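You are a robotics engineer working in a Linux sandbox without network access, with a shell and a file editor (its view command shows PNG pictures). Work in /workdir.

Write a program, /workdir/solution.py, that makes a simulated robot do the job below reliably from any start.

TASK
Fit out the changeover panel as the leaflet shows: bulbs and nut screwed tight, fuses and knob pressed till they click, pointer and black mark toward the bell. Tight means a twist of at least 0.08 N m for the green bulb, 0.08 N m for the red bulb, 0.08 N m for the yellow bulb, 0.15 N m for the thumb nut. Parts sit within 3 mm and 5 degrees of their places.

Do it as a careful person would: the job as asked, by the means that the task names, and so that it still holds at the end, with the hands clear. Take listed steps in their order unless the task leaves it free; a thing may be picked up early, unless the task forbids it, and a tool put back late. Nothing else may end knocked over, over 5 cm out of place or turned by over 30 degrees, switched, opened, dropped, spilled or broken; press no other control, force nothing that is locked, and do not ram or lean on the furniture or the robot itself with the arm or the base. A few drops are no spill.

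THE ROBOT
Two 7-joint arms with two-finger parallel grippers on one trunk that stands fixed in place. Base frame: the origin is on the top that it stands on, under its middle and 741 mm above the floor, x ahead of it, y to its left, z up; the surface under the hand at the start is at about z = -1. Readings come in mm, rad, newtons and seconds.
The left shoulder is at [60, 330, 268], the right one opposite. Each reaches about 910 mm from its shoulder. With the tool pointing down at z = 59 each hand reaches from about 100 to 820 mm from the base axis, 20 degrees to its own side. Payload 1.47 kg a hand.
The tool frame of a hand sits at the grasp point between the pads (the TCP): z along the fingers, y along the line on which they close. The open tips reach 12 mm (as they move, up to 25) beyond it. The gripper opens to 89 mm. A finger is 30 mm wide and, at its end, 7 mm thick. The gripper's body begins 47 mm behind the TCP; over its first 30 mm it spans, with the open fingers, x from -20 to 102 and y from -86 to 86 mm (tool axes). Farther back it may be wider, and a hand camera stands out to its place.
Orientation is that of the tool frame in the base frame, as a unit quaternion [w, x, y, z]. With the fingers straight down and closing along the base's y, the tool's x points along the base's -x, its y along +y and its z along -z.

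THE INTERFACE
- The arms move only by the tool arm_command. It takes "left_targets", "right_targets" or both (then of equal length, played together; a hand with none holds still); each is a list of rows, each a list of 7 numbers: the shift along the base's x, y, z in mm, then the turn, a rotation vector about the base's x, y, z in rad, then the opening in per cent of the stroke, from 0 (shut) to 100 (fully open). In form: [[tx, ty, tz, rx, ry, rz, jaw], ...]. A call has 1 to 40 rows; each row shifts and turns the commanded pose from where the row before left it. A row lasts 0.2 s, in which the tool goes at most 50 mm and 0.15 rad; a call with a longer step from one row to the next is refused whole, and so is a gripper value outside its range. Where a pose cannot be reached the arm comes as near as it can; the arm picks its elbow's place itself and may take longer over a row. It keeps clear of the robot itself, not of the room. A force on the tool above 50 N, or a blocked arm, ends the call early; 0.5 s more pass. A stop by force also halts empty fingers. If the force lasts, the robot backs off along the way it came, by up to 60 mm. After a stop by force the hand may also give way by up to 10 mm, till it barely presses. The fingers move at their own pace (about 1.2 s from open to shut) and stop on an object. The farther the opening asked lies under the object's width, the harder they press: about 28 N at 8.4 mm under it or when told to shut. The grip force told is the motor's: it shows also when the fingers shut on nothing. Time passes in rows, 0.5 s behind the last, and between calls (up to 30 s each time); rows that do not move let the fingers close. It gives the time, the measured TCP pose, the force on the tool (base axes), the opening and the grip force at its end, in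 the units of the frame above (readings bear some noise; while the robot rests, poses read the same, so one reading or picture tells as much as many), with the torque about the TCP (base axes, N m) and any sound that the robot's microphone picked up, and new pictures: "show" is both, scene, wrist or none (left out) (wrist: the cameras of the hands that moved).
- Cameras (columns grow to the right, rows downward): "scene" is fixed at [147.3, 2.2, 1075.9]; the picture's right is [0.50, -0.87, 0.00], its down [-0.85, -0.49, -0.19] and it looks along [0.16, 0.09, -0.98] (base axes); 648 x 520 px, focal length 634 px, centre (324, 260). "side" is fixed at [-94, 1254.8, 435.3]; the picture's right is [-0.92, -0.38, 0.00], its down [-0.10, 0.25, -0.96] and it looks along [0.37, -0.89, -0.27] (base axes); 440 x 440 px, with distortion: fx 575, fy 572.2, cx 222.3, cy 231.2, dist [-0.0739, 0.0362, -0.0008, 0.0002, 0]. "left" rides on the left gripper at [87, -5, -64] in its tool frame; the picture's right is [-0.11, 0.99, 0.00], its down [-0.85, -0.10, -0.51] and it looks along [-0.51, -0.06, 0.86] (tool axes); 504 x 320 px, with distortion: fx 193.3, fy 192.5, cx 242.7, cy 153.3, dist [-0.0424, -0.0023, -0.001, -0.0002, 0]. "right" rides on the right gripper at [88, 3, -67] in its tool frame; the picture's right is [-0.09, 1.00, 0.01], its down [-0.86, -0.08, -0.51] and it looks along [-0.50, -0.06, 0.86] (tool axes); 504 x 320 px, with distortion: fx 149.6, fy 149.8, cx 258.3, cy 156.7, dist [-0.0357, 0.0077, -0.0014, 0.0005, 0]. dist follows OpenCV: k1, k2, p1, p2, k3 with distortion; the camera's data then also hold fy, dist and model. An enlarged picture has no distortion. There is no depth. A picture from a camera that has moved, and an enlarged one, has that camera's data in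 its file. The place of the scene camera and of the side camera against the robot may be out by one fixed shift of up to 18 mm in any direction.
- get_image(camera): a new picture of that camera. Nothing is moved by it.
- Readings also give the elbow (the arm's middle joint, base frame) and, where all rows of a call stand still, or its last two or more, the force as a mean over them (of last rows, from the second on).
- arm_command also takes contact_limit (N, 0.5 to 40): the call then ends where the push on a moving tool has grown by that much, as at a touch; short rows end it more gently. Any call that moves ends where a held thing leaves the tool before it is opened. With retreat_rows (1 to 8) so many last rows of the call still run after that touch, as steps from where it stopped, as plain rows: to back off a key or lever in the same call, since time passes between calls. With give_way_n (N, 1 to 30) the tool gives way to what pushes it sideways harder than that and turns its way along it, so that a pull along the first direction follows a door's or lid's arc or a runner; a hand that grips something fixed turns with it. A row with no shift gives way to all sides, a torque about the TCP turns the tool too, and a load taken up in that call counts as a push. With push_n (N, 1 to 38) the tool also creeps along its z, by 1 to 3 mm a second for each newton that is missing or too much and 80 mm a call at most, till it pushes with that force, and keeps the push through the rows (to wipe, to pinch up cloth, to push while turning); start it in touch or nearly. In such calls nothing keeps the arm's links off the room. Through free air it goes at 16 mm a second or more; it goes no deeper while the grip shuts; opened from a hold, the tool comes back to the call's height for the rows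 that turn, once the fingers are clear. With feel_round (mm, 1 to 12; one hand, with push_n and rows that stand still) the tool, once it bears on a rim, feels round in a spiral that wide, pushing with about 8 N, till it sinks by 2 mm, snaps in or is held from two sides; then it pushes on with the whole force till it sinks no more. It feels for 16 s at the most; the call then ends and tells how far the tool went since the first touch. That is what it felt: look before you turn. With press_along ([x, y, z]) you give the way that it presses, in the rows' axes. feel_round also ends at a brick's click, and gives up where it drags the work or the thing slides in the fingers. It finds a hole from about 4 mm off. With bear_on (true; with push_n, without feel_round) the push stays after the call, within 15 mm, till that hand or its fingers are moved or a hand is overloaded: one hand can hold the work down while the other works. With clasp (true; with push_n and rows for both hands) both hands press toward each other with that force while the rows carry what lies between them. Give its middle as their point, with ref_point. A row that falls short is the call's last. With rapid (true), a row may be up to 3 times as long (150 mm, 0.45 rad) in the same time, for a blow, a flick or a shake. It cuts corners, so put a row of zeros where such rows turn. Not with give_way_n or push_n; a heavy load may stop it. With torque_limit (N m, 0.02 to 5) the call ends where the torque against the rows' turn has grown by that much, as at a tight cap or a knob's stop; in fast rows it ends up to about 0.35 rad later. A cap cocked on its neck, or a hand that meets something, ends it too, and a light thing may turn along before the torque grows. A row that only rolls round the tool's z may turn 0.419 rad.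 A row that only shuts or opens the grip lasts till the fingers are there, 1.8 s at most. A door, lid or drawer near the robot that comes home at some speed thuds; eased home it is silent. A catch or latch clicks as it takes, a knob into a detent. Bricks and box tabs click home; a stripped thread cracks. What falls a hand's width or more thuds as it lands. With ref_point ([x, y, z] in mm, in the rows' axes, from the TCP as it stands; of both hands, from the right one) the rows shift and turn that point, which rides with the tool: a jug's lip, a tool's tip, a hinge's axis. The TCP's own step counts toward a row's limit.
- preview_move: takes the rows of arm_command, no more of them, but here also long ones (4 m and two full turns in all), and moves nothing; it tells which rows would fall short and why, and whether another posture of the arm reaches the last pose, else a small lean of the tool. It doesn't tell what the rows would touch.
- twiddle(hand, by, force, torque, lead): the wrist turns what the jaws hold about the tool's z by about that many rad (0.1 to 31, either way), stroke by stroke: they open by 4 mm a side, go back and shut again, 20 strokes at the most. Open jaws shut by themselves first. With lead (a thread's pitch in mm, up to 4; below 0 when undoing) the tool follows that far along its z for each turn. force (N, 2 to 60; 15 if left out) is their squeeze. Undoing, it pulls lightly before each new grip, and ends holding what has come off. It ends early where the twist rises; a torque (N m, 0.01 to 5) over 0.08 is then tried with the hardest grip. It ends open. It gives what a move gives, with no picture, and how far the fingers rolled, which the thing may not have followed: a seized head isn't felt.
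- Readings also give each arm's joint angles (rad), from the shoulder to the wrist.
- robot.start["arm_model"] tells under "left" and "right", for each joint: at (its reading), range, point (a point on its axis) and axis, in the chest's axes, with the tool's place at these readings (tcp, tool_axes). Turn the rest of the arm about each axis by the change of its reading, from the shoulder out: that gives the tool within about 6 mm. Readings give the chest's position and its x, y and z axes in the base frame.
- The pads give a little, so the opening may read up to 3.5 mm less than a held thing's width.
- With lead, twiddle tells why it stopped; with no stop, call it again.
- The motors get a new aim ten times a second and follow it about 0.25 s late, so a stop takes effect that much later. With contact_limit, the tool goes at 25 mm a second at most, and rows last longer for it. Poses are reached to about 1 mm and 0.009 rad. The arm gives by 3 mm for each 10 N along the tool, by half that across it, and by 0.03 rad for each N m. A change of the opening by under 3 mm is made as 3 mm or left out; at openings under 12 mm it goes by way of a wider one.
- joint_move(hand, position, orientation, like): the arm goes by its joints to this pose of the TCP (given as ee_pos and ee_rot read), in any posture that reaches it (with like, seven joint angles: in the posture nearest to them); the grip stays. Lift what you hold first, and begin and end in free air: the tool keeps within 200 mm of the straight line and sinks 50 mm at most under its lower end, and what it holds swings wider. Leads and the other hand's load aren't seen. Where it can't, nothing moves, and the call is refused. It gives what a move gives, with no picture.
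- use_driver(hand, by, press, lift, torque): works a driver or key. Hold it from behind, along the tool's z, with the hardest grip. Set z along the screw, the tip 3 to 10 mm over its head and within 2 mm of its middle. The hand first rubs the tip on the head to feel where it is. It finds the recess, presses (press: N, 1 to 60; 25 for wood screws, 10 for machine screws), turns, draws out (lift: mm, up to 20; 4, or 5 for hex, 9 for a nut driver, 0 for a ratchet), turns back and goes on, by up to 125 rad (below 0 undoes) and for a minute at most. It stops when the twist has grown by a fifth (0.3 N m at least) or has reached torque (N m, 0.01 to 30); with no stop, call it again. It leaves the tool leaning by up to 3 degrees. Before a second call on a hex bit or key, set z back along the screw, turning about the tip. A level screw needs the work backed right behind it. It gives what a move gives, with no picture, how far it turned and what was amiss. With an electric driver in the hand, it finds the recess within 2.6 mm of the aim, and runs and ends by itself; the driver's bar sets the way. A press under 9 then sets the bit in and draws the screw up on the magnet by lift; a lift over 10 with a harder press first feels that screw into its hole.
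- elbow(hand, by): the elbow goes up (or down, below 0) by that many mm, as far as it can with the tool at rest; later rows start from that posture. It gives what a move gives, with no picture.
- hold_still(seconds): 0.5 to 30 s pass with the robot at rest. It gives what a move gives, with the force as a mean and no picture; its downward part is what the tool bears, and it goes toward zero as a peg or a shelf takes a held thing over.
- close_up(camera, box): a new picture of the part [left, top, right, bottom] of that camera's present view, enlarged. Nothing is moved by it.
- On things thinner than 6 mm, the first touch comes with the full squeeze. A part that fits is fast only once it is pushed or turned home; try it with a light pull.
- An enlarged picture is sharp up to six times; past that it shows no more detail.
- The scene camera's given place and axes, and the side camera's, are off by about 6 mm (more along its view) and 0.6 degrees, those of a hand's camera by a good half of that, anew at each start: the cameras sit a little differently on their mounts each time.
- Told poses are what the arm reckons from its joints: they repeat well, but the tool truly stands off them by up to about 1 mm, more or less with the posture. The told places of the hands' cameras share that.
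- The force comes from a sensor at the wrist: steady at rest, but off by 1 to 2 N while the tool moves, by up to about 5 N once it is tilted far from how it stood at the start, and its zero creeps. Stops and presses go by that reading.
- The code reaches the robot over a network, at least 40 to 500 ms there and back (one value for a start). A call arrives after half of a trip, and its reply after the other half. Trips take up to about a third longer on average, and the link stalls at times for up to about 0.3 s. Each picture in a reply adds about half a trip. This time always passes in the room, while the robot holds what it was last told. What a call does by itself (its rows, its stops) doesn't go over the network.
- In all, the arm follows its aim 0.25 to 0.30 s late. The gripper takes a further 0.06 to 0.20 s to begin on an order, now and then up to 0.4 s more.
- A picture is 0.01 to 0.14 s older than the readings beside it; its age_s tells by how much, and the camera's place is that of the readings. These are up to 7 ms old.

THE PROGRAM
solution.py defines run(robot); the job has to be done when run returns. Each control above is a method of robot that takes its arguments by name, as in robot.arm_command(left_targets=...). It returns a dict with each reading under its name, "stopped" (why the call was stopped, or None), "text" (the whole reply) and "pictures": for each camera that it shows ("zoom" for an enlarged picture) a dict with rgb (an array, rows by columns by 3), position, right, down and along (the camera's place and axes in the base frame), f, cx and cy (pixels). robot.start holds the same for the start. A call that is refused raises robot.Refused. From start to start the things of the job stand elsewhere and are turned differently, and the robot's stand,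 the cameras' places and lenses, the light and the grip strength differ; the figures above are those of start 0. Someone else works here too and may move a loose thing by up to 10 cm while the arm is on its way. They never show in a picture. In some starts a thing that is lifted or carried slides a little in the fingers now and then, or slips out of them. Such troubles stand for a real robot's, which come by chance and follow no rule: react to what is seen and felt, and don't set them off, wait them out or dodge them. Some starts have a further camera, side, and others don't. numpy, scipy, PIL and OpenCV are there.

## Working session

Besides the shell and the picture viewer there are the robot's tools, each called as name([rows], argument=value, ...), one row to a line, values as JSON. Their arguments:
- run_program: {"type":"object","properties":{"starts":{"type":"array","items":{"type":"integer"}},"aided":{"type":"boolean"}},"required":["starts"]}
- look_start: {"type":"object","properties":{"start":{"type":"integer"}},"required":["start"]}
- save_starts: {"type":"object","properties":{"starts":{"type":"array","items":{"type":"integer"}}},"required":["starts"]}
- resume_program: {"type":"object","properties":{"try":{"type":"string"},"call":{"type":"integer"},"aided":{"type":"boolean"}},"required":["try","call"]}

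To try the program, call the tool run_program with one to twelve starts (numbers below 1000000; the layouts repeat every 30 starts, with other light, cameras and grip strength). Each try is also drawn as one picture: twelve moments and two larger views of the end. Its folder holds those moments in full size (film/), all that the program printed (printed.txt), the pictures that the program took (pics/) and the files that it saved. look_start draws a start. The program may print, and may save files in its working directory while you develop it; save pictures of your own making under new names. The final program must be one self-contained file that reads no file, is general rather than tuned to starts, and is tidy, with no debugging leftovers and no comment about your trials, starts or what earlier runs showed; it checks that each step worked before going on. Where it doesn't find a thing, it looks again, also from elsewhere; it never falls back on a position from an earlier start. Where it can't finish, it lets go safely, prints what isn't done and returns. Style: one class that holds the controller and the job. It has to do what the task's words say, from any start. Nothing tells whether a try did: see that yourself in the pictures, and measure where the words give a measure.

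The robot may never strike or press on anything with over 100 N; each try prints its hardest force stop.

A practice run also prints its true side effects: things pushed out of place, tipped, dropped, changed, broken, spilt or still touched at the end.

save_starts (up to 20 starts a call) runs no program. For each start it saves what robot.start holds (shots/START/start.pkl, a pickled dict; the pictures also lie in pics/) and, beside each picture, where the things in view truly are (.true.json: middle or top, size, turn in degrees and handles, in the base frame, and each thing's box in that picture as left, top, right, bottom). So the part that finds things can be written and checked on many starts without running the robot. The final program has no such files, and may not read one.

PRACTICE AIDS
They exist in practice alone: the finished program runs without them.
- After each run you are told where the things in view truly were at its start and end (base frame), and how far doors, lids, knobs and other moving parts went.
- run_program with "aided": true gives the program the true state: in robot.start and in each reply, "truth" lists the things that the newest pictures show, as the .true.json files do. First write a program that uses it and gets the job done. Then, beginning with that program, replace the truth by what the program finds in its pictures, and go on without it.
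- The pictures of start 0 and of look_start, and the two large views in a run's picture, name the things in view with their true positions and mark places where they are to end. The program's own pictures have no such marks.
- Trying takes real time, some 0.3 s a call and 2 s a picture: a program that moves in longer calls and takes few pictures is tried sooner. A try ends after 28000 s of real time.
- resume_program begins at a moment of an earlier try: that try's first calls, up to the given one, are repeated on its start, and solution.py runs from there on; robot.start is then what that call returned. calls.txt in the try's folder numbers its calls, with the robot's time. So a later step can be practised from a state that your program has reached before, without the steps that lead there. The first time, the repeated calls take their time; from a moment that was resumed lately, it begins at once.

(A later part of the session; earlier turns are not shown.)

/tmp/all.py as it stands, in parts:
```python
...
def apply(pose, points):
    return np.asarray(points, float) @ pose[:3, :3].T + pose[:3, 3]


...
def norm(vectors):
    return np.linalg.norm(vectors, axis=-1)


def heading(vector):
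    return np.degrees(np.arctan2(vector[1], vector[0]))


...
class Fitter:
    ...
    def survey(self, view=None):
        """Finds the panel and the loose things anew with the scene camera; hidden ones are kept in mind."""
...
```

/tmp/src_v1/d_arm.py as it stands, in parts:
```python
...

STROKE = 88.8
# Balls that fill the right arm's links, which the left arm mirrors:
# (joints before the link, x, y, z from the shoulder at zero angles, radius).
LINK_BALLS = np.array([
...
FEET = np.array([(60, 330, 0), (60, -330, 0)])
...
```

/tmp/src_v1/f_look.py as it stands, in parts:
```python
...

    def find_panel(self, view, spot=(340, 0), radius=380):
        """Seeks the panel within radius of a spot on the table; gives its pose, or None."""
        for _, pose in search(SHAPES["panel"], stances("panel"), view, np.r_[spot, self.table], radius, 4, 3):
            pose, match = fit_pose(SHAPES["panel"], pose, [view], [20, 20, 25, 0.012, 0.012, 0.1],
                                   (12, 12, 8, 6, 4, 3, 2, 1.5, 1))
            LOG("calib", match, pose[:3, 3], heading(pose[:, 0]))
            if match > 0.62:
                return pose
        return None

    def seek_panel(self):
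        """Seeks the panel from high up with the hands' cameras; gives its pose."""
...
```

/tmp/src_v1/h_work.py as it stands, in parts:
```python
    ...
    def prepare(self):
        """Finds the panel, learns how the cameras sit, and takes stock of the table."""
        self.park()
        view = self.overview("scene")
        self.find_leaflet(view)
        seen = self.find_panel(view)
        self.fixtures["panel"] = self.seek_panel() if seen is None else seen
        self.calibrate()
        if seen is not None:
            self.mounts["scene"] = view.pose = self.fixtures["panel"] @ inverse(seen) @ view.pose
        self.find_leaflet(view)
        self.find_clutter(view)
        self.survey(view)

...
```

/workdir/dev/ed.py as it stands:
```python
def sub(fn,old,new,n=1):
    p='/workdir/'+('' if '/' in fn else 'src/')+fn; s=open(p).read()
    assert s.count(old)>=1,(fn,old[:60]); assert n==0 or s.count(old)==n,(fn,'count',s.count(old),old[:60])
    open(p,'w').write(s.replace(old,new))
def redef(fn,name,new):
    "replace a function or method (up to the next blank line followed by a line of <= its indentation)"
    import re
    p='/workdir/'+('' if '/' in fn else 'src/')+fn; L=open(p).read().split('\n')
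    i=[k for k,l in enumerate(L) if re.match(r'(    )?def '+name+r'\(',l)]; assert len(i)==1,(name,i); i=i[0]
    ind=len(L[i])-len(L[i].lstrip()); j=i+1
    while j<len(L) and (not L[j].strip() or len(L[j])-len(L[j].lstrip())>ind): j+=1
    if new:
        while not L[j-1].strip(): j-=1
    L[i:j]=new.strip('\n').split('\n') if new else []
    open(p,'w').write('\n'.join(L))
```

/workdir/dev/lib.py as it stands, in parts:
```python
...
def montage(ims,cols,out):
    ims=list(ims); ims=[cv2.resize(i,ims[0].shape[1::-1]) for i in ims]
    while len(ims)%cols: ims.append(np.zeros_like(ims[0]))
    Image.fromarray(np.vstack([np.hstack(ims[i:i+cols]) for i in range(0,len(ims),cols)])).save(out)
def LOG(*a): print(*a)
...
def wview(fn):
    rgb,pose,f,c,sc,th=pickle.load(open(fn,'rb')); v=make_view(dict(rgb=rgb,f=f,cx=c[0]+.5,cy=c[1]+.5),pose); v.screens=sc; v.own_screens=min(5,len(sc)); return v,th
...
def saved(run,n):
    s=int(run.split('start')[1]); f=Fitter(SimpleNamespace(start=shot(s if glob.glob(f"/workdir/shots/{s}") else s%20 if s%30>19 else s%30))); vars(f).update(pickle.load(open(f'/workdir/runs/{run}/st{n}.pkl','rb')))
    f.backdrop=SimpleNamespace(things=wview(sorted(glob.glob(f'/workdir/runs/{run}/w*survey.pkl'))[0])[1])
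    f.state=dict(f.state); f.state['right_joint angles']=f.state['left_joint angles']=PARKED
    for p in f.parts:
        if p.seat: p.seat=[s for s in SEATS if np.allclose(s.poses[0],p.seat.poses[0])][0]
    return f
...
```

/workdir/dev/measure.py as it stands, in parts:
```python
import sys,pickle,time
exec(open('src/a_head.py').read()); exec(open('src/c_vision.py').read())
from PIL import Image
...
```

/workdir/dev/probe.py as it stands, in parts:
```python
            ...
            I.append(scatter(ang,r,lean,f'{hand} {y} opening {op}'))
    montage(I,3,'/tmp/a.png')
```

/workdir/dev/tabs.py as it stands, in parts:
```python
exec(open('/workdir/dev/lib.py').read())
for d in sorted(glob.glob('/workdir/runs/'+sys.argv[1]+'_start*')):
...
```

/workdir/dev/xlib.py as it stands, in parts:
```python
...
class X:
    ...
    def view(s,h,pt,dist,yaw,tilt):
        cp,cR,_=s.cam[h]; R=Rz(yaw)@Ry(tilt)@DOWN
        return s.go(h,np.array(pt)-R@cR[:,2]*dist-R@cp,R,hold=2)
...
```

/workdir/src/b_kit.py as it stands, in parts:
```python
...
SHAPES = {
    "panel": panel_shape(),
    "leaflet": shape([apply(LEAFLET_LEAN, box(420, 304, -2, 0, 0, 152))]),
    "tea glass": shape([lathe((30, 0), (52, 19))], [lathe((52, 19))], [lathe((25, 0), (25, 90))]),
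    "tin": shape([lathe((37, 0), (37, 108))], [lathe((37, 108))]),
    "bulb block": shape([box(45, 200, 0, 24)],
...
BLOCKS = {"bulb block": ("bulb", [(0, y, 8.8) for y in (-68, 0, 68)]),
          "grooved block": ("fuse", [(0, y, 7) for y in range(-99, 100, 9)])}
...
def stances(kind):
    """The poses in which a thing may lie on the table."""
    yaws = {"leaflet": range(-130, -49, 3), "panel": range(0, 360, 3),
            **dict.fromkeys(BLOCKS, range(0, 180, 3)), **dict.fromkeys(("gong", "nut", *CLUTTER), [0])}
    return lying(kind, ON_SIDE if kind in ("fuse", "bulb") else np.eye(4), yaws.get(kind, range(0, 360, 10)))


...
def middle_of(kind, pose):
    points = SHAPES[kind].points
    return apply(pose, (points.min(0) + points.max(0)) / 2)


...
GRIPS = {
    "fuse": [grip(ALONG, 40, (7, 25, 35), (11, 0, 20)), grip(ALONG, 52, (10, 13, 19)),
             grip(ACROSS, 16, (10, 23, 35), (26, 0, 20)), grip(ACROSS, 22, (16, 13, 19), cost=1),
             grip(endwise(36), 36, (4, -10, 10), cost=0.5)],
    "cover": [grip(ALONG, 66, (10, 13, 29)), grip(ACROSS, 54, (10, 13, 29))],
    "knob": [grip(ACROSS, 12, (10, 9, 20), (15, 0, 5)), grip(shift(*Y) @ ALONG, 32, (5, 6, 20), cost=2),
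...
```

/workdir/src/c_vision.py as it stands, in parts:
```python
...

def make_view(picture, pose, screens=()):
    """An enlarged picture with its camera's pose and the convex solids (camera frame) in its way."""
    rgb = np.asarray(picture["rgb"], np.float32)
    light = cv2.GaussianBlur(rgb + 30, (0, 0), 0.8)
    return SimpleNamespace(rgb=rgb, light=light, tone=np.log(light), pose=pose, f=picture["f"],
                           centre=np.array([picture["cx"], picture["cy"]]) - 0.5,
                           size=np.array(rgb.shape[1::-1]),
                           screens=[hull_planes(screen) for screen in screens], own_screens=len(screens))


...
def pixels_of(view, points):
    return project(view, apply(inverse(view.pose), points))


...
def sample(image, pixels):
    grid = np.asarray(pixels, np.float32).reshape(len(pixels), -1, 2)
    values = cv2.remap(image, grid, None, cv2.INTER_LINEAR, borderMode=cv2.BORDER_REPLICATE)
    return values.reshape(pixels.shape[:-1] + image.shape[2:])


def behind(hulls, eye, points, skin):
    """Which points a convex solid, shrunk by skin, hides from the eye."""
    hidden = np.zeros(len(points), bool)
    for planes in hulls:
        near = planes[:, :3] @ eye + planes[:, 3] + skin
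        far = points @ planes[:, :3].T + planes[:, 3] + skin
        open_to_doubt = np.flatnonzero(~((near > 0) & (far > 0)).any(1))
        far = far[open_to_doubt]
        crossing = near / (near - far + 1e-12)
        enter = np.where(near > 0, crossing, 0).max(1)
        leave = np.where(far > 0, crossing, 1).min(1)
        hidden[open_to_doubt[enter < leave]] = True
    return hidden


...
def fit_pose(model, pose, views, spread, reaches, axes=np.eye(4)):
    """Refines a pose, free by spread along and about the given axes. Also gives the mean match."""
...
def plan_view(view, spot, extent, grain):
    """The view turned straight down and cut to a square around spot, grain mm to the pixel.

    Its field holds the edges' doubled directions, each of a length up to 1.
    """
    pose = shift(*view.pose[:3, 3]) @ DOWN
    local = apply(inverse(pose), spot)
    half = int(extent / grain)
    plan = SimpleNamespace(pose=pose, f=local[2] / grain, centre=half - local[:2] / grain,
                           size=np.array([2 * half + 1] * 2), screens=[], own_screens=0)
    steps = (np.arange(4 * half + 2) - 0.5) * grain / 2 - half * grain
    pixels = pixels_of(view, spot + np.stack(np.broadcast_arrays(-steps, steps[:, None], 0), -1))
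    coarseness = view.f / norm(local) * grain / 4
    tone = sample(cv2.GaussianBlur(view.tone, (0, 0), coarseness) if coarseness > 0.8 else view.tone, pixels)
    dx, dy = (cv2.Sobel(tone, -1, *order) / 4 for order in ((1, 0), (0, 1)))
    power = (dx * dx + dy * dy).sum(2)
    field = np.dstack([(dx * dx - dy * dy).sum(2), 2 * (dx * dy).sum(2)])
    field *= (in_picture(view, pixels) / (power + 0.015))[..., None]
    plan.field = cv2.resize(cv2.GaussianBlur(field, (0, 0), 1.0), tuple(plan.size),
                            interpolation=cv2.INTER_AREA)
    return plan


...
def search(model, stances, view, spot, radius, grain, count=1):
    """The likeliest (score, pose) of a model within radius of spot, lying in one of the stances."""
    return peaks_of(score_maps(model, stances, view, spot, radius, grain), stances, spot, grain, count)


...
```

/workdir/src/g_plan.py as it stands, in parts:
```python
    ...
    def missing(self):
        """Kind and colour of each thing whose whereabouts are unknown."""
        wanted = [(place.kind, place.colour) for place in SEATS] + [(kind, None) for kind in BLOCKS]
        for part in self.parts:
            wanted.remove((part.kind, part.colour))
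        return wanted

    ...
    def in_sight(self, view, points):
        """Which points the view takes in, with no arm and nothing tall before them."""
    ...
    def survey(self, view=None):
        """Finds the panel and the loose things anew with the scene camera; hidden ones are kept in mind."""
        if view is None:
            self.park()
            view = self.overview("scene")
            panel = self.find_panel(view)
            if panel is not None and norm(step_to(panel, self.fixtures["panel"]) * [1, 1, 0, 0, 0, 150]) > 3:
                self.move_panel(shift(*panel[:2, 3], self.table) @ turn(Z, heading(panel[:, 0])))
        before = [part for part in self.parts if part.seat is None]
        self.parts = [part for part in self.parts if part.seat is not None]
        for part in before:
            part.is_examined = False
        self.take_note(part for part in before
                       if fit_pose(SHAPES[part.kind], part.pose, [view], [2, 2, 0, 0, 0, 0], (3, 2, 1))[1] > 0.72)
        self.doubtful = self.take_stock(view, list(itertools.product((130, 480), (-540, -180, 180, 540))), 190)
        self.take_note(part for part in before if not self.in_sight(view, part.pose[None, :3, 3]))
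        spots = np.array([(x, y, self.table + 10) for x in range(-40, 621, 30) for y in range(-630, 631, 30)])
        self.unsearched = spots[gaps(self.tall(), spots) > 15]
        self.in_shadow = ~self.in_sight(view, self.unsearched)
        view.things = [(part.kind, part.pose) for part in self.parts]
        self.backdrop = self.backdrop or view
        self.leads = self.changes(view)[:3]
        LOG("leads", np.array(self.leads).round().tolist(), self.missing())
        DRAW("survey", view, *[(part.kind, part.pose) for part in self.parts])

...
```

```bash
cd /workdir && python3 - <<'E'
exec(open('dev/ed.py').read())
redef('f_look.py','find_panel','''
    def find_panel(self, view, spot=None, radius=380):
        """Seeks the panel within radius of a spot on the table, or of where the view aims; gives its pose, or None."""
        if spot is None:
            spot = apply(view.pose, -Z * view.pose[2, 3] / view.pose[2, 2])[:2]
        for _, pose in search(SHAPES["panel"], stances("panel"), view, np.r_[spot, self.table], radius, 4, 3):
            pose, match = fit_pose(SHAPES["panel"], pose, [view], [20, 20, 25, 0.012, 0.012, 0.1],
                                   (12, 12, 8, 6, 4, 3, 2, 1.5, 1))
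            LOG("calib", match, pose[:3, 3], heading(pose[:, 0]))
            if match > 0.62:
                return pose
        return None
''')
sub('h_work.py','''        self.fixtures["panel"] = self.seek_panel() if seen is None else seen
''','''        self.fixtures["panel"] = self.seek_panel() if seen is None else seen
        if norm(self.fixtures["panel"][:3, 3] - FEET).min() > REACH:
            raise RuntimeError("it lies out of the arms' reach")
''')
sub('d_arm.py','''STROKE = 88.8
''','''STROKE = 88.8
REACH = 700  # from an arm's foot, with the tool pointing down
''')
E
ls runs/041_start69 | head -30; ls -d runs/04[01]_* runs/03[56]_* | tr '\n' ' '; cat > /tmp/a.py <<'E'
exec(open('/workdir/dev/lib.py').read())
ims=[]
for r in ('041_start69','035_start16','040_start44','041_start65'):
    v,th=wview(sorted(glob.glob(f'/workdir/runs/{r}/w*survey.pkl'))[0])
    t=time.time(); p=plan_view(v,np.array([300,0,10.]),700,2.5); e=norm(p.field); print(time.time()-t,e.shape)
    ims+= [v.rgb.astype(np.uint8), np.repeat((np.clip(e,0,1)*255).astype(np.uint8)[...,None],3,2)]
montage([cv2.resize(i,(560,560)) for i in ims],4,'/tmp/a.png')
E
python3 /tmp/a.py
```

```text
calls.txt
film
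film.png
log.txt
pics
printed.txt
solution.py
st0.pkl
st120.pkl
st173.pkl
st197.pkl
st228.pkl
st251.pkl
st286.pkl
st325.pkl
st378.pkl
st413.pkl
st417.pkl
st59.pkl
st91.pkl
v0015_tall.jpg
v0054_tall.jpg
v0059_survey.jpg
v0059_tall.jpg
v0065_refit.jpg
v0068_refit.jpg
v0072_hold.jpg
v0077_hold.jpg
v0078_panel.jpg
v0081_followed.jpg
runs/035_start12 runs/035_start13 runs/035_start15 runs/035_start16 runs/035_start17 runs/035_start19 runs/035_start36 runs/035_start4 runs/035_start5 runs/035_start8 runs/036_start0 runs/036_start1 runs/036_start12 runs/036_start18 runs/036_start2 runs/036_start3 runs/036_start36 runs/036_start48 runs/036_start6 runs/036_start9 runs/040_start138 runs/040_start34 runs/040_start40 runs/040_start42 runs/040_start43 runs/040_start44 runs/040_start45 runs/040_start66 runs/040_start69 runs/040_start79 runs/041_start60 runs/041_start61 runs/041_start62 runs/041_start63 runs/041_start64 runs/041_start65 runs/041_start67 runs/041_start68 runs/041_start69 runs/041_start70 runs/041_start71 runs/041_start79 0.24164056777954102 (561, 561)
0.19049930572509766 (561, 561)
0.17812442779541016 (561, 561)
0.1958632469177246 (561, 561)
```

View /tmp/a.png

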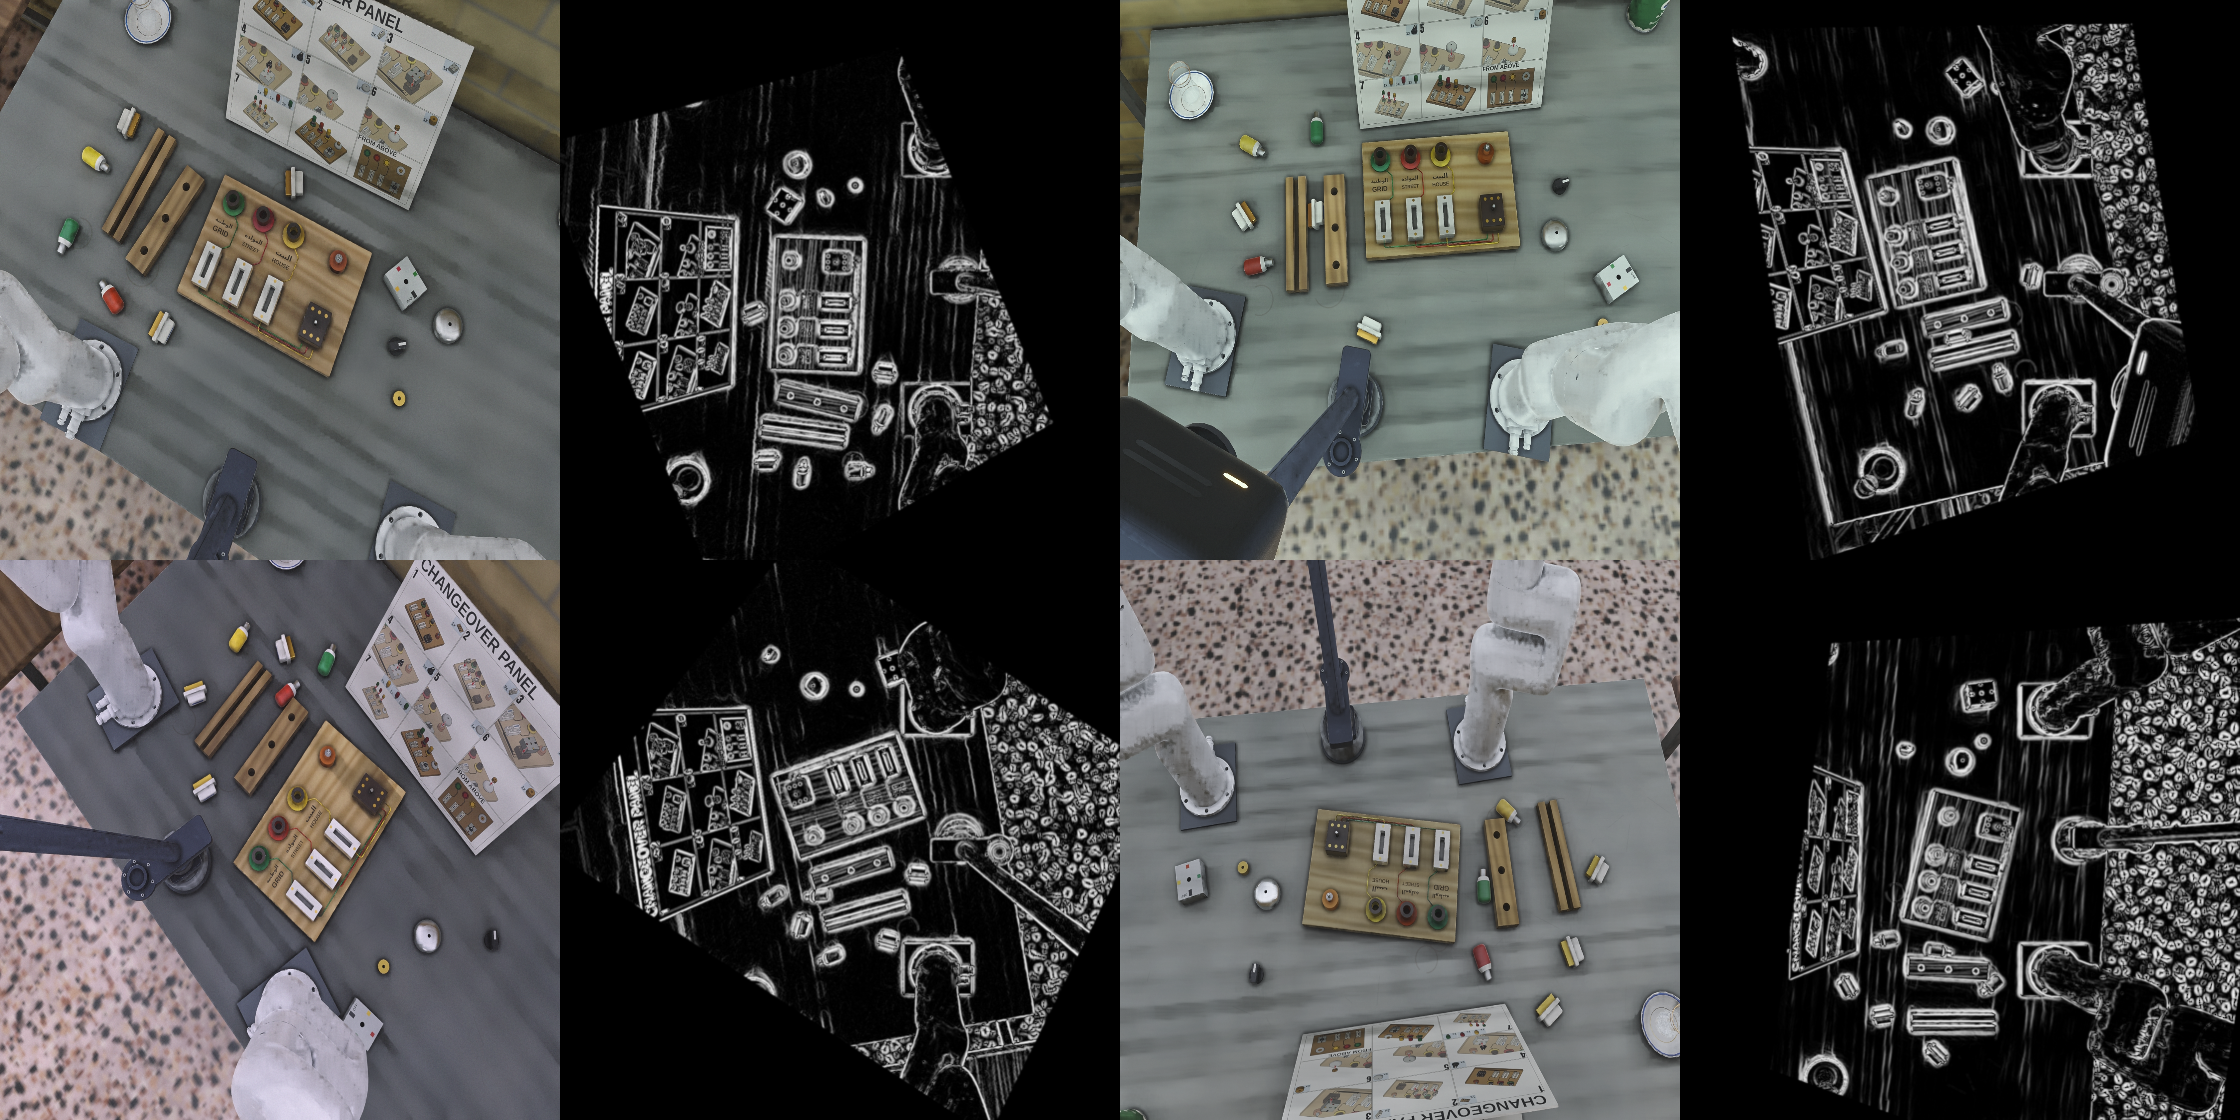

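```bash
cd /workdir && python3 - <<'E'
exec(open('dev/ed.py').read())
sub('c_vision.py','''def behind(hulls, eye, points, skin):''','''def blank(image, view, things, margin):
    """Clears a view's image where the things show, and for margin pixels around them."""
    for kind, pose in things:
        ring = cv2.convexHull(pixels_of(view, apply(pose, SHAPES[kind].points)).astype(np.int32))
        cv2.fillConvexPoly(image, ring, 0)
        cv2.polylines(image, [ring], True, 0, 2 * margin)


def behind(hulls, eye, points, skin):''')
sub('c_vision.py','''def make_view(picture''','''def blur(image, width):
    return cv2.GaussianBlur(image, (0, 0), width)


def make_view(picture''')
sub('c_vision.py','cv2.GaussianBlur(rgb + 30, (0, 0), 0.8)','blur(rgb + 30, 0.8)')
sub('c_vision.py','cv2.GaussianBlur(view.tone, (0, 0), coarseness)','blur(view.tone, coarseness)')
sub('c_vision.py','''cv2.resize(cv2.GaussianBlur(field, (0, 0), 1.0), tuple(plan.size),
                            interpolation=cv2.INTER_AREA)''','cv2.resize(blur(field, 1.0), tuple(plan.size), interpolation=cv2.INTER_AREA)')
redef('g_plan.py','changes','''
    def hot_spots(self, view, image, least):
        """Spots on the table where an image peaks above least, the likeliest first."""
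        spots = np.stack(np.meshgrid(np.arange(-60, 760, 5), np.arange(-760, 760, 5), self.table + 20), -1)[:, :, 0]
        weight = sample(image, pixels_of(view, spots))
        peaks = (weight == ndimage.maximum_filter(weight, 15)) & (weight > least)
        spots, weight = spots[peaks], weight[peaks]
        if self.last_seen is not None:
            weight /= 1 + (norm((spots - self.last_seen)[:, :2]) / 200) ** 2
        return spots[np.argsort(-weight)[:20]]

    def changes(self, view):
        """Spots where the scene differs from how it first looked, and no known part accounts for that."""
        kernel = np.ones((7, 7), np.uint8)
        lighter = view.tone - cv2.dilate(self.backdrop.tone, kernel)
        darker = cv2.erode(self.backdrop.tone, kernel) - view.tone
        changed = ((lighter > 0.22) | (darker > 0.11)).any(2).astype(np.float32)  # a lifted shadow is no change
        blank(changed, view, [thing for thing in self.backdrop.things + view.things if thing[0] in GRIPS], 8)
        return self.hot_spots(view, blur(changed, 12), 0.12)

    def blots(self, view):
        """Spots where edges of all directions huddle on the bare table, and nothing known accounts for them."""
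        plan = plan_view(view, np.array([300, 0, self.table + 20]), 800, 2.5)
        blank(plan.field, plan, [*view.things, *self.fixtures.items()], 2)
        strength = norm(plan.field)
        return self.hot_spots(plan, blur(strength, 5) - norm(blur(plan.field, 5)) - blur(strength, 16), 0.03)
''')
sub('g_plan.py','''        self.leads = self.changes(view)[:3]
''','''        self.leads, self.long_shots = ([spot for spot in spots if self.in_sight(view, spot[None])][:3]
                                       for spots in (self.changes(view), self.blots(view)))
''')
E
cat > dev/blots.py <<'E'
exec(open('/workdir/dev/lib.py').read())
import collections
C=collections.Counter(); F=[]
for r in sorted(glob.glob('/workdir/runs/04[01]_*')+glob.glob('/workdir/runs/035_*')):
    r=r.split('/')[-1]; n=sorted(int(re.findall(r'st(\d+)\.',a)[-1]) for a in glob.glob(f'/workdir/runs/{r}/st*.pkl'))
    try: f=saved(r,n[1])
    except Exception as e: continue
    if not f.parts: continue
    v,th=wview(sorted(glob.glob(f'/workdir/runs/{r}/w*survey.pkl'))[0]); f.last_seen=None
    v.things=list(th); base=[s for s in f.blots(v) if f.in_sight(v,s[None])]; F.append(len(base))
    out=[]
    for k,(kind,pose) in enumerate(th):
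        if kind in BLOCKS: continue
        v.things=[t for j,t in enumerate(th) if j!=k]
        S=[s for s in f.blots(v) if f.in_sight(v,s[None])]
        d=[norm((s-middle_of(kind,pose))[:2]) for s in S]; rank=next((i for i,x in enumerate(d) if x<30),-1); C[kind,rank]+=1
        if rank: out.append((kind,rank,middle_of(kind,pose)[:2].round().tolist()))
    print(r,f.missing(),np.array(base)[:3,:2].tolist() if base else '',out)
print(sorted(C.items()),F)
E
timeout 560 python3 dev/blots.py
```

```text
035_start12 [] [[-40.0, 555.0], [-60.0, -620.0], [405.0, 250.0]] [('fuse', -1, [76.0, 198.0]), ('bulb', -1, [460.0, -169.0]), ('bulb', 1, [102.0, -132.0]), ('fuse', 4, [182.0, 254.0]), ('bulb', 1, [406.0, 288.0]), ('fuse', 1, [454.0, 5.0]), ('cover', -1, [271.0, -408.0]), ('gong', 1, [297.0, -533.0])]
035_start13 [] [[135.0, 470.0], [-50.0, -180.0], [-30.0, 330.0]] [('bulb', -1, [135.0, -203.0]), ('fuse', -1, [559.0, 158.0]), ('cover', -1, [607.0, -404.0]), ('gong', 1, [211.0, -396.0])]
035_start15 [('knob', None)] [[290.0, -710.0], [95.0, -145.0], [-20.0, 330.0]] [('fuse', 1, [141.0, 160.0]), ('bulb', 1, [125.0, 82.0]), ('fuse', 1, [491.0, 194.0]), ('fuse', -1, [34.0, 137.0]), ('bulb', -1, [489.0, 280.0]), ('cover', -1, [232.0, -373.0]), ('bulb', -1, [176.0, 371.0])]
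035_start16 [('nut', None)] [[235.0, 540.0], [335.0, 550.0], [135.0, -260.0]] [('cover', -1, [289.0, -507.0]), ('bulb', -1, [414.0, 311.0]), ('bulb', -1, [197.0, 246.0]), ('fuse', -1, [123.0, -9.0])]
035_start17 [('fuse', None)] [[165.0, 235.0], [50.0, -595.0], [-45.0, -90.0]] [('cover', -1, [242.0, -424.0]), ('bulb', 1, [104.0, -89.0])]
035_start19 [] [[415.0, 665.0], [-60.0, 125.0], [-50.0, 475.0]] [('fuse', 1, [516.0, 241.0]), ('cover', -1, [194.0, -322.0]), ('bulb', -1, [95.0, 223.0])]
035_start36 [('fuse', None), ('knob', None)] [[-20.0, 340.0], [115.0, 80.0], [505.0, -80.0]] [('bulb', 1, [115.0, 243.0]), ('bulb', 2, [407.0, 471.0]), ('cover', -1, [526.0, -128.0])]
035_start4 [('knob', None)] [[-25.0, -340.0], [-55.0, -270.0], [-20.0, 335.0]] [('bulb', 4, [157.0, -44.0]), ('cover', -1, [282.0, -467.0]), ('fuse', -1, [167.0, 306.0]), ('bulb', 3, [472.0, 205.0])]
035_start5 [('fuse', None), ('fuse', None)] [[590.0, 345.0], [370.0, 505.0], [560.0, 385.0]] [('cover', -1, [252.0, -362.0]), ('fuse', 4, [494.0, 442.0])]
035_start8 [] [[-60.0, -455.0], [-45.0, -560.0], [-45.0, -510.0]] [('cover', -1, [343.0, -644.0]), ('bulb', -1, [135.0, 212.0]), ('fuse', 1, [153.0, 50.0])]
040_start138 [] [[70.0, -715.0], [-50.0, -375.0], [360.0, -470.0]] [('bulb', 3, [561.0, 631.0]), ('cover', -1, [300.0, -237.0])]
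040_start34 [('cover', None)] [[-25.0, 330.0], [260.0, -445.0], [-50.0, -250.0]] [('fuse', 1, [164.0, 305.0]), ('bulb', 4, [470.0, 206.0]), ('knob', 4, [90.0, -195.0])]
040_start40 [] [[-40.0, 305.0], [-50.0, 170.0], [140.0, 260.0]] [('bulb', 1, [472.0, 231.0]), ('bulb', 2, [164.0, -37.0]), ('cover', -1, [346.0, -487.0]), ('knob', -1, [84.0, -453.0])]
040_start42 [] [[340.0, 570.0], [565.0, -470.0], [140.0, 260.0]] [('bulb', -1, [461.0, -168.0])]
040_start43 [] [[-60.0, -150.0], [135.0, -165.0], [450.0, 20.0]] [('bulb', -1, [165.0, 201.0]), ('cover', -1, [606.0, -403.0])]
040_start44 [('cover', None)] [[-20.0, 350.0], [170.0, 520.0], [-60.0, 470.0]] [('fuse', 2, [180.0, 257.0]), ('fuse', 2, [105.0, 90.0])]
040_start45 [] [[230.0, 650.0], [330.0, 630.0], [490.0, 615.0]] [('fuse', -1, [491.0, 194.0]), ('bulb', 1, [491.0, 280.0]), ('cover', -1, [231.0, -373.0]), ('bulb', 1, [178.0, 372.0]), ('fuse', 1, [35.0, 138.0]), ('knob', 1, [92.0, -162.0])]
040_start66 [('fuse', None)] [[-20.0, 335.0], [350.0, -480.0], [495.0, 665.0]] [('gong', 1, [114.0, 0.0]), ('bulb', 2, [115.0, 243.0]), ('bulb', 2, [408.0, 470.0]), ('cover', -1, [525.0, -129.0]), ('knob', 3, [116.0, 100.0]), ('fuse', -1, [291.0, 632.0])]
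040_start69 [] [[445.0, 725.0], [610.0, 700.0], [-55.0, 210.0]] [('bulb', 3, [194.0, 348.0]), ('fuse', 2, [186.0, 231.0]), ('cover', -1, [438.0, -187.0])]
040_start79 [] [[-20.0, -335.0], [135.0, 265.0], [485.0, -450.0]] [('bulb', -1, [484.0, 69.0]), ('cover', -1, [187.0, -421.0])]
041_start60 [('bulb', 'green')] [[415.0, -590.0], [505.0, -575.0], [-30.0, -260.0]] [('bulb', 1, [469.0, 227.0]), ('knob', 1, [160.0, -249.0]), ('fuse', 4, [455.0, 320.0]), ('bulb', -1, [457.0, 124.0]), ('fuse', 1, [484.0, 425.0]), ('fuse', 1, [287.0, 487.0]), ('cover', -1, [336.0, -281.0])]
041_start61 [] [[-20.0, 340.0], [570.0, 640.0], [-45.0, -210.0]] [('cover', 3, [538.0, -365.0]), ('fuse', 1, [189.0, -59.0]), ('bulb', 1, [506.0, -5.0]), ('gong', 1, [400.0, -418.0]), ('fuse', 1, [517.0, 171.0]), ('fuse', -1, [74.0, 73.0]), ('knob', 2, [205.0, -389.0])]
041_start62 [] [[620.0, 605.0], [620.0, 670.0], [135.0, -265.0]] [('fuse', -1, [40.0, 205.0]), ('cover', -1, [333.0, -262.0]), ('gong', -1, [257.0, -483.0]), ('fuse', 1, [284.0, 364.0])]
041_start63 [] [[135.0, -265.0], [545.0, -130.0], [435.0, 65.0]] [('cover', -1, [292.0, -223.0]), ('fuse', -1, [92.0, 220.0]), ('bulb', -1, [519.0, 432.0]), ('fuse', -1, [359.0, 549.0])]
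041_start64 [] [[-50.0, -285.0], [480.0, 705.0], [400.0, 355.0]] [('bulb', 2, [157.0, -45.0]), ('cover', -1, [284.0, -467.0]), ('fuse', -1, [166.0, 306.0]), ('bulb', 1, [471.0, 206.0]), ('knob', 1, [90.0, -193.0])]
041_start65 [] [[390.0, 495.0], [635.0, 525.0], [-50.0, 710.0]] [('cover', -1, [252.0, -362.0]), ('fuse', -1, [581.0, 372.0]), ('bulb', 1, [485.0, 251.0]), ('fuse', -1, [355.0, 542.0])]
041_start67 [] [[435.0, -730.0], [-60.0, -200.0], [440.0, -225.0]] [('fuse', 1, [217.0, 331.0]), ('bulb', 2, [87.0, 148.0]), ('fuse', 1, [449.0, 281.0]), ('fuse', -1, [436.0, 189.0]), ('gong', 1, [301.0, -381.0]), ('cover', -1, [432.0, -354.0]), ('bulb', 2, [482.0, -33.0])]
041_start68 [] [[235.0, 485.0], [-50.0, -625.0], [490.0, -460.0]] [('knob', 1, [491.0, -496.0]), ('cover', 3, [343.0, -644.0]), ('fuse', 1, [307.0, 271.0]), ('bulb', -1, [134.0, 212.0]), ('fuse', -1, [478.0, 181.0]), ('fuse', 2, [153.0, 49.0])]
041_start69 [] [[450.0, 725.0], [615.0, 700.0], [-55.0, 210.0]] [('fuse', 3, [515.0, 84.0]), ('bulb', 3, [195.0, 350.0]), ('fuse', 2, [187.0, 233.0]), ('cover', -1, [438.0, -186.0]), ('fuse', 1, [484.0, 453.0])]
041_start70 [('knob', None)] [[510.0, -25.0], [135.0, -265.0], [-25.0, -265.0]] [('bulb', 3, [164.0, -37.0]), ('cover', -1, [346.0, -487.0])]
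041_start71 [] [[-55.0, -220.0], [365.0, -760.0], [135.0, 265.0]] [('fuse', 1, [99.0, -65.0]), ('gong', 1, [119.0, -193.0]), ('cover', -1, [424.0, -442.0]), ('bulb', -1, [406.0, 83.0]), ('fuse', 1, [271.0, 280.0])]
041_start79 [] [[485.0, -450.0], [135.0, 265.0], [140.0, 125.0]] [('bulb', -1, [485.0, 70.0]), ('fuse', 1, [511.0, 141.0]), ('cover', -1, [187.0, -420.0])]
[(('bulb', -1), 16), (('bulb', 0), 53), (('bulb', 1), 12), (('bulb', 2), 7), (('bulb', 3), 5), (('bulb', 4), 2), (('cover', -1), 27), (('cover', 0), 1), (('cover', 3), 2), (('fuse', -1), 16), (('fuse', 0), 47), (('fuse', 1), 19), (('fuse', 2), 5), (('fuse', 3), 1), (('fuse', 4), 3), (('gong', -1), 1), (('gong', 0), 25), (('gong', 1), 6), (('knob', -1), 1), (('knob', 0), 20), (('knob', 1), 4), (('knob', 2), 1), (('knob', 3), 1), (('knob', 4), 1), (('nut', 0), 31)] [13, 11, 10, 13, 15, 16, 6, 15, 14, 9, 9, 14, 10, 9, 7, 11, 11, 10, 13, 7, 9, 12, 5, 7, 13, 14, 6, 6, 13, 8, 13, 7]
```

```bash
cd /workdir && python3 - <<'E'
exec(open('dev/ed.py').read())
redef('g_plan.py','blots','''
    def blots(self, view):
        """Spots where edges huddle in a patch of a part's size, and nothing known accounts for them."""
        plan = plan_view(view, np.array([300, 0, self.table + 20]), 800, 2.5)
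        edgy = (norm(plan.field) > 0.5).astype(np.uint8)
        blank(edgy, plan, [*view.things, *self.fixtures.items()], 3)
        for operation, width in ((cv2.MORPH_CLOSE, 9), (cv2.MORPH_OPEN, 7)):
            edgy = cv2.morphologyEx(edgy, operation, cv2.getStructuringElement(cv2.MORPH_ELLIPSE, (width, width)))
        patches = ndimage.label(edgy)[0]
        is_small = np.bincount(patches.ravel())[patches] < 1600
        return self.hot_spots(plan, blur(1.0 * is_small, 5) - 4 * blur(1.0 * edgy * ~is_small, 20), 0.15)
''')
E
timeout 560 python3 dev/blots.py
```

```text
035_start12 [] [[-30.0, 565.0], [495.0, -760.0], [395.0, 340.0]] [('knob', 1, [416.0, -450.0]), ('fuse', -1, [76.0, 198.0]), ('bulb', -1, [102.0, -132.0]), ('nut', 1, [563.0, -498.0]), ('fuse', 1, [182.0, 254.0]), ('cover', -1, [271.0, -408.0])]
035_start13 [] [[-40.0, -545.0], [525.0, 730.0], [605.0, 720.0]] [('nut', 2, [235.0, -515.0]), ('bulb', 1, [135.0, -203.0]), ('fuse', -1, [84.0, 29.0]), ('bulb', 1, [165.0, 202.0]), ('bulb', 1, [346.0, 230.0]), ('fuse', 1, [559.0, 158.0]), ('cover', -1, [607.0, -404.0]), ('fuse', 1, [467.0, 107.0]), ('gong', 1, [211.0, -396.0]), ('knob', 1, [400.0, -512.0])]
035_start15 [('knob', None)] [[450.0, -760.0], [90.0, -160.0], [290.0, -710.0]] [('nut', 3, [344.0, -387.0]), ('fuse', -1, [34.0, 137.0]), ('cover', -1, [232.0, -373.0]), ('bulb', -1, [176.0, 371.0])]
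035_start16 [('nut', None)] [[-40.0, -530.0], [305.0, 560.0], [435.0, 580.0]] [('knob', 2, [449.0, -381.0]), ('cover', 3, [289.0, -507.0]), ('bulb', 1, [414.0, 311.0]), ('bulb', 2, [197.0, 246.0]), ('bulb', 5, [475.0, 177.0]), ('fuse', -1, [123.0, -9.0]), ('fuse', 4, [310.0, 147.0])]
035_start17 [('fuse', None)] [[265.0, 520.0]] [('nut', -1, [188.0, -363.0]), ('cover', -1, [242.0, -424.0])]
035_start19 [] [[-60.0, 150.0], [685.0, 630.0], [740.0, 685.0]] [('nut', 1, [387.0, -266.0]), ('cover', -1, [194.0, -322.0]), ('bulb', -1, [95.0, 223.0]), ('bulb', 1, [513.0, 50.0]), ('fuse', 1, [168.0, 256.0]), ('knob', 1, [506.0, -383.0])]
035_start36 [('fuse', None), ('knob', None)] [[115.0, 95.0], [-60.0, -125.0]] [('bulb', 1, [440.0, 244.0]), ('nut', 1, [397.0, -81.0]), ('bulb', -1, [115.0, 243.0]), ('cover', -1, [526.0, -128.0]), ('fuse', -1, [17.0, 231.0])]
035_start4 [('knob', None)] [[190.0, 595.0], [-50.0, -265.0], [90.0, -190.0]] [('bulb', 2, [157.0, -44.0]), ('nut', 4, [474.0, -376.0]), ('cover', -1, [282.0, -467.0]), ('bulb', 2, [105.0, 158.0]), ('fuse', -1, [167.0, 306.0]), ('bulb', 1, [472.0, 205.0])]
035_start5 [('fuse', None), ('fuse', None)] [[355.0, 530.0], [525.0, 755.0], [575.0, 365.0]] [('nut', 5, [240.0, -249.0]), ('bulb', 5, [221.0, 366.0]), ('knob', 4, [435.0, -229.0]), ('cover', -1, [252.0, -362.0]), ('fuse', 3, [494.0, 442.0]), ('bulb', 6, [486.0, 251.0]), ('bulb', 5, [352.0, 279.0])]
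035_start8 [] [[-60.0, -505.0], [-45.0, -555.0], [400.0, 345.0]] [('knob', 4, [491.0, -496.0]), ('cover', -1, [343.0, -644.0]), ('nut', 1, [470.0, -330.0]), ('bulb', 1, [294.0, 88.0]), ('bulb', -1, [135.0, 212.0])]
040_start138 [] [[110.0, -750.0]] [('nut', 1, [80.0, 78.0]), ('cover', -1, [300.0, -237.0])]
040_start34 [('cover', None)] [[-60.0, -190.0], [265.0, -440.0], [-60.0, -415.0]] [('nut', 1, [476.0, -375.0]), ('bulb', 1, [103.0, 156.0]), ('fuse', -1, [164.0, 305.0]), ('knob', 3, [90.0, -195.0])]
040_start40 []  [('cover', -1, [346.0, -487.0]), ('knob', -1, [84.0, -453.0])]
040_start42 [] [[300.0, 570.0], [395.0, 405.0], [400.0, 340.0]] [('nut', 1, [566.0, -497.0]), ('bulb', 1, [461.0, -168.0]), ('fuse', 1, [75.0, 197.0]), ('knob', 1, [419.0, -449.0]), ('fuse', 1, [180.0, 254.0]), ('bulb', 1, [102.0, -132.0]), ('gong', 1, [300.0, -533.0]), ('cover', -1, [273.0, -408.0])]
040_start43 [] [[530.0, -50.0], [-60.0, -150.0], [545.0, -140.0]] [('fuse', -1, [84.0, 29.0]), ('cover', -1, [606.0, -403.0])]
040_start44 [('cover', None)] [[175.0, 530.0], [190.0, -465.0]] [('nut', 1, [259.0, -378.0]), ('bulb', 2, [326.0, 297.0]), ('bulb', 1, [471.0, 147.0]), ('fuse', -1, [180.0, 257.0]), ('bulb', 1, [358.0, 142.0]), ('knob', 1, [478.0, -466.0])]
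040_start45 []  [('cover', -1, [231.0, -373.0]), ('bulb', -1, [178.0, 372.0]), ('fuse', -1, [35.0, 138.0])]
040_start66 [('fuse', None)] [[360.0, -475.0], [50.0, -130.0]] [('bulb', -1, [115.0, 243.0]), ('fuse', -1, [17.0, 232.0]), ('cover', -1, [525.0, -129.0])]
040_start69 [] [[580.0, 735.0], [755.0, -285.0], [465.0, 715.0]] [('nut', 2, [262.0, -238.0]), ('bulb', 1, [392.0, 482.0]), ('fuse', 1, [515.0, 83.0]), ('bulb', 2, [194.0, 348.0]), ('gong', 1, [409.0, -290.0]), ('fuse', 1, [186.0, 231.0]), ('cover', -1, [438.0, -187.0]), ('knob', 1, [339.0, -207.0]), ('bulb', 1, [249.0, 476.0]), ('fuse', 1, [482.0, 453.0])]
040_start79 [] [[485.0, 385.0], [-60.0, -145.0], [105.0, -105.0]] [('cover', -1, [187.0, -421.0]), ('knob', 2, [498.0, -484.0])]
041_start60 [('bulb', 'green')] [[80.0, -265.0], [510.0, -640.0], [420.0, -590.0]] [('nut', 2, [433.0, -317.0]), ('knob', -1, [160.0, -249.0]), ('bulb', 1, [457.0, 124.0]), ('cover', -1, [336.0, -281.0])]
041_start61 [] [[435.0, 565.0], [570.0, 615.0], [360.0, 535.0]] [('nut', 3, [457.0, -481.0]), ('bulb', 2, [532.0, -133.0]), ('bulb', 1, [189.0, 230.0]), ('cover', -1, [538.0, -365.0]), ('fuse', 1, [189.0, -59.0]), ('bulb', 3, [506.0, -5.0]), ('fuse', 1, [517.0, 171.0]), ('fuse', 3, [74.0, 73.0]), ('knob', 3, [205.0, -389.0])]
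041_start62 [] [[635.0, 605.0], [645.0, 560.0], [755.0, -260.0]] [('fuse', -1, [40.0, 205.0]), ('cover', -1, [333.0, -262.0]), ('gong', -1, [257.0, -483.0])]
041_start63 [] [[705.0, -170.0]] [('nut', 1, [190.0, -210.0]), ('cover', -1, [292.0, -223.0]), ('fuse', -1, [92.0, 220.0]), ('bulb', 1, [440.0, 37.0])]
041_start64 [] [[545.0, 645.0]] [('cover', 1, [284.0, -467.0]), ('fuse', -1, [166.0, 306.0]), ('knob', 1, [90.0, -193.0])]
041_start65 [] [[130.0, -320.0], [135.0, 325.0], [190.0, 755.0]] [('nut', 2, [240.0, -249.0]), ('knob', 2, [434.0, -229.0]), ('cover', -1, [252.0, -362.0]), ('fuse', 2, [581.0, 372.0]), ('bulb', 2, [352.0, 279.0]), ('bulb', 2, [485.0, 251.0]), ('bulb', 2, [221.0, 366.0]), ('fuse', 1, [493.0, 442.0]), ('fuse', 2, [355.0, 542.0])]
041_start67 [] [[435.0, -735.0]] [('nut', 1, [465.0, -258.0]), ('knob', 1, [348.0, -508.0]), ('bulb', 1, [87.0, 148.0]), ('bulb', 1, [462.0, 40.0]), ('cover', -1, [432.0, -354.0])]
041_start68 [] [[-60.0, -610.0], [400.0, 340.0], [390.0, 435.0]] [('knob', 2, [491.0, -496.0]), ('bulb', 1, [294.0, 88.0]), ('nut', 1, [470.0, -330.0]), ('bulb', -1, [134.0, 212.0])]
041_start69 [] [[585.0, 735.0], [460.0, 720.0], [755.0, -280.0]] [('nut', 2, [262.0, -237.0]), ('bulb', 1, [394.0, 483.0]), ('fuse', 1, [515.0, 84.0]), ('bulb', 2, [195.0, 350.0]), ('gong', 1, [408.0, -289.0]), ('fuse', 1, [187.0, 233.0]), ('cover', 1, [438.0, -186.0]), ('bulb', 1, [251.0, 478.0]), ('knob', 1, [338.0, -206.0]), ('fuse', 1, [484.0, 453.0])]
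041_start70 [('knob', None)]  [('cover', -1, [346.0, -487.0])]
041_start71 [] [[-55.0, -225.0], [-60.0, -160.0], [335.0, -760.0]] [('nut', 1, [213.0, -303.0])]
041_start79 [] [[485.0, 380.0], [-60.0, -175.0], [-60.0, -115.0]] [('cover', -1, [187.0, -420.0])]
[(('bulb', -1), 8), (('bulb', 0), 49), (('bulb', 1), 23), (('bulb', 2), 10), (('bulb', 3), 1), (('bulb', 5), 3), (('bulb', 6), 1), (('cover', -1), 25), (('cover', 0), 2), (('cover', 1), 2), (('cover', 3), 1), (('fuse', -1), 14), (('fuse', 0), 57), (('fuse', 1), 15), (('fuse', 2), 2), (('fuse', 3), 2), (('fuse', 4), 1), (('gong', -1), 1), (('gong', 0), 27), (('gong', 1), 4), (('knob', -1), 2), (('knob', 0), 9), (('knob', 1), 9), (('knob', 2), 4), (('knob', 3), 2), (('knob', 4), 2), (('nut', -1), 1), (('nut', 0), 9), (('nut', 1), 12), (('nut', 2), 5), (('nut', 3), 2), (('nut', 4), 1), (('nut', 5), 1)] [6, 4, 4, 4, 1, 4, 2, 6, 6, 6, 1, 4, 0, 3, 5, 2, 0, 2, 6, 6, 4, 5, 3, 1, 1, 3, 1, 3, 4, 0, 4, 3]
```

```bash
cd /workdir && python3 - <<'E'
exec(open('dev/ed.py').read())
redef('g_plan.py','blots','''
    def blots(self, view):
        """Spots where edges enclose a patch of a part's size, and nothing known accounts for it."""
        plan = plan_view(view, np.array([300, 0, self.table + 20]), 800, 2.5)
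        edgy = (norm(plan.field) > 0.5).astype(np.uint8)
        blank(edgy, plan, [*view.things, *self.fixtures.items()], 3)
        edgy = ndimage.binary_closing(edgy, iterations=2)
        solid = ndimage.binary_opening(edgy | small_patches(~edgy, 800), iterations=4)
        small = small_patches(solid, 1600)
        return self.hot_spots(plan, blur(1.0 * small, 5) - 2 * blur(1.0 * (solid & ~small), 20), 0.15)
''')
sub('c_vision.py','''def make_view(picture''','''def small_patches(mask, most):
    """Those patches of a mask that have fewer than most pixels."""
    patches = ndimage.label(mask)[0]
    return mask & (np.bincount(patches.ravel())[patches] < most)


def make_view(picture''')
E
sed -i 's/^    print(r,f.missing.*/    print(r,f.missing(),len(base),[o for o in out if o[1]<0 or o[1]>4])/' dev/blots.py; timeout 560 python3 dev/blots.py
```

```text
035_start12 [] 3 [('fuse', -1, [76.0, 198.0]), ('bulb', -1, [102.0, -132.0])]
035_start13 [] 8 [('nut', 7, [235.0, -515.0]), ('bulb', 5, [135.0, -203.0]), ('bulb', 6, [165.0, 202.0]), ('bulb', 6, [346.0, 230.0]), ('knob', 6, [400.0, -512.0])]
035_start15 [('knob', None)] 6 [('fuse', -1, [34.0, 137.0]), ('cover', -1, [232.0, -373.0]), ('bulb', -1, [176.0, 371.0])]
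035_start16 [('nut', None)] 3 [('fuse', -1, [123.0, -9.0]), ('fuse', -1, [310.0, 147.0])]
035_start17 [('fuse', None)] 6 []
035_start19 [] 2 [('cover', -1, [194.0, -322.0]), ('bulb', -1, [95.0, 223.0]), ('fuse', -1, [168.0, 256.0])]
035_start36 [('fuse', None), ('knob', None)] 2 [('fuse', -1, [17.0, 231.0])]
035_start4 [('knob', None)] 6 [('fuse', -1, [167.0, 306.0])]
035_start5 [('fuse', None), ('fuse', None)] 6 [('nut', 6, [240.0, -249.0]), ('bulb', 6, [352.0, 279.0])]
035_start8 [] 1 []
040_start138 [] 4 []
040_start34 [('cover', None)] 3 [('fuse', -1, [164.0, 305.0])]
040_start40 [] 2 []
040_start42 [] 2 [('fuse', -1, [180.0, 254.0])]
040_start43 [] 3 [('fuse', -1, [84.0, 29.0])]
040_start44 [('cover', None)] 3 [('fuse', -1, [180.0, 257.0])]
040_start45 [] 3 [('cover', -1, [231.0, -373.0]), ('bulb', -1, [178.0, 372.0]), ('fuse', -1, [35.0, 138.0])]
040_start66 [('fuse', None)] 1 [('bulb', -1, [115.0, 243.0]), ('fuse', -1, [17.0, 232.0])]
040_start69 [] 5 []
040_start79 [] 2 []
041_start60 [('bulb', 'green')] 2 [('knob', -1, [160.0, -249.0])]
041_start61 [] 7 [('fuse', -1, [74.0, 73.0])]
041_start62 [] 2 [('fuse', -1, [40.0, 205.0]), ('gong', -1, [257.0, -483.0])]
041_start63 [] 0 [('fuse', -1, [92.0, 220.0])]
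041_start64 [] 8 [('nut', 6, [475.0, -376.0]), ('fuse', -1, [166.0, 306.0]), ('knob', 5, [90.0, -193.0])]
041_start65 [] 3 []
041_start67 [] 4 []
041_start68 [] 1 [('bulb', -1, [134.0, 212.0])]
041_start69 [] 4 []
041_start70 [('knob', None)] 0 []
041_start71 [] 3 [('cover', -1, [424.0, -442.0])]
041_start79 [] 2 []
[(('bulb', -1), 6), (('bulb', 0), 31), (('bulb', 1), 28), (('bulb', 2), 12), (('bulb', 3), 11), (('bulb', 4), 3), (('bulb', 5), 1), (('bulb', 6), 3), (('cover', -1), 4), (('cover', 0), 24), (('cover', 1), 2), (('fuse', -1), 17), (('fuse', 0), 35), (('fuse', 1), 23), (('fuse', 2), 8), (('fuse', 3), 6), (('fuse', 4), 2), (('gong', -1), 1), (('gong', 0), 27), (('gong', 1), 1), (('gong', 2), 2), (('gong', 3), 1), (('knob', -1), 1), (('knob', 0), 6), (('knob', 1), 10), (('knob', 2), 4), (('knob', 3), 4), (('knob', 4), 1), (('knob', 5), 1), (('knob', 6), 1), (('nut', 0), 7), (('nut', 1), 10), (('nut', 2), 4), (('nut', 3), 3), (('nut', 4), 4), (('nut', 6), 2), (('nut', 7), 1)] [3, 8, 6, 3, 6, 2, 2, 6, 6, 1, 4, 3, 2, 2, 3, 3, 3, 1, 5, 2, 2, 7, 2, 0, 8, 3, 4, 1, 4, 0, 3, 2]
```

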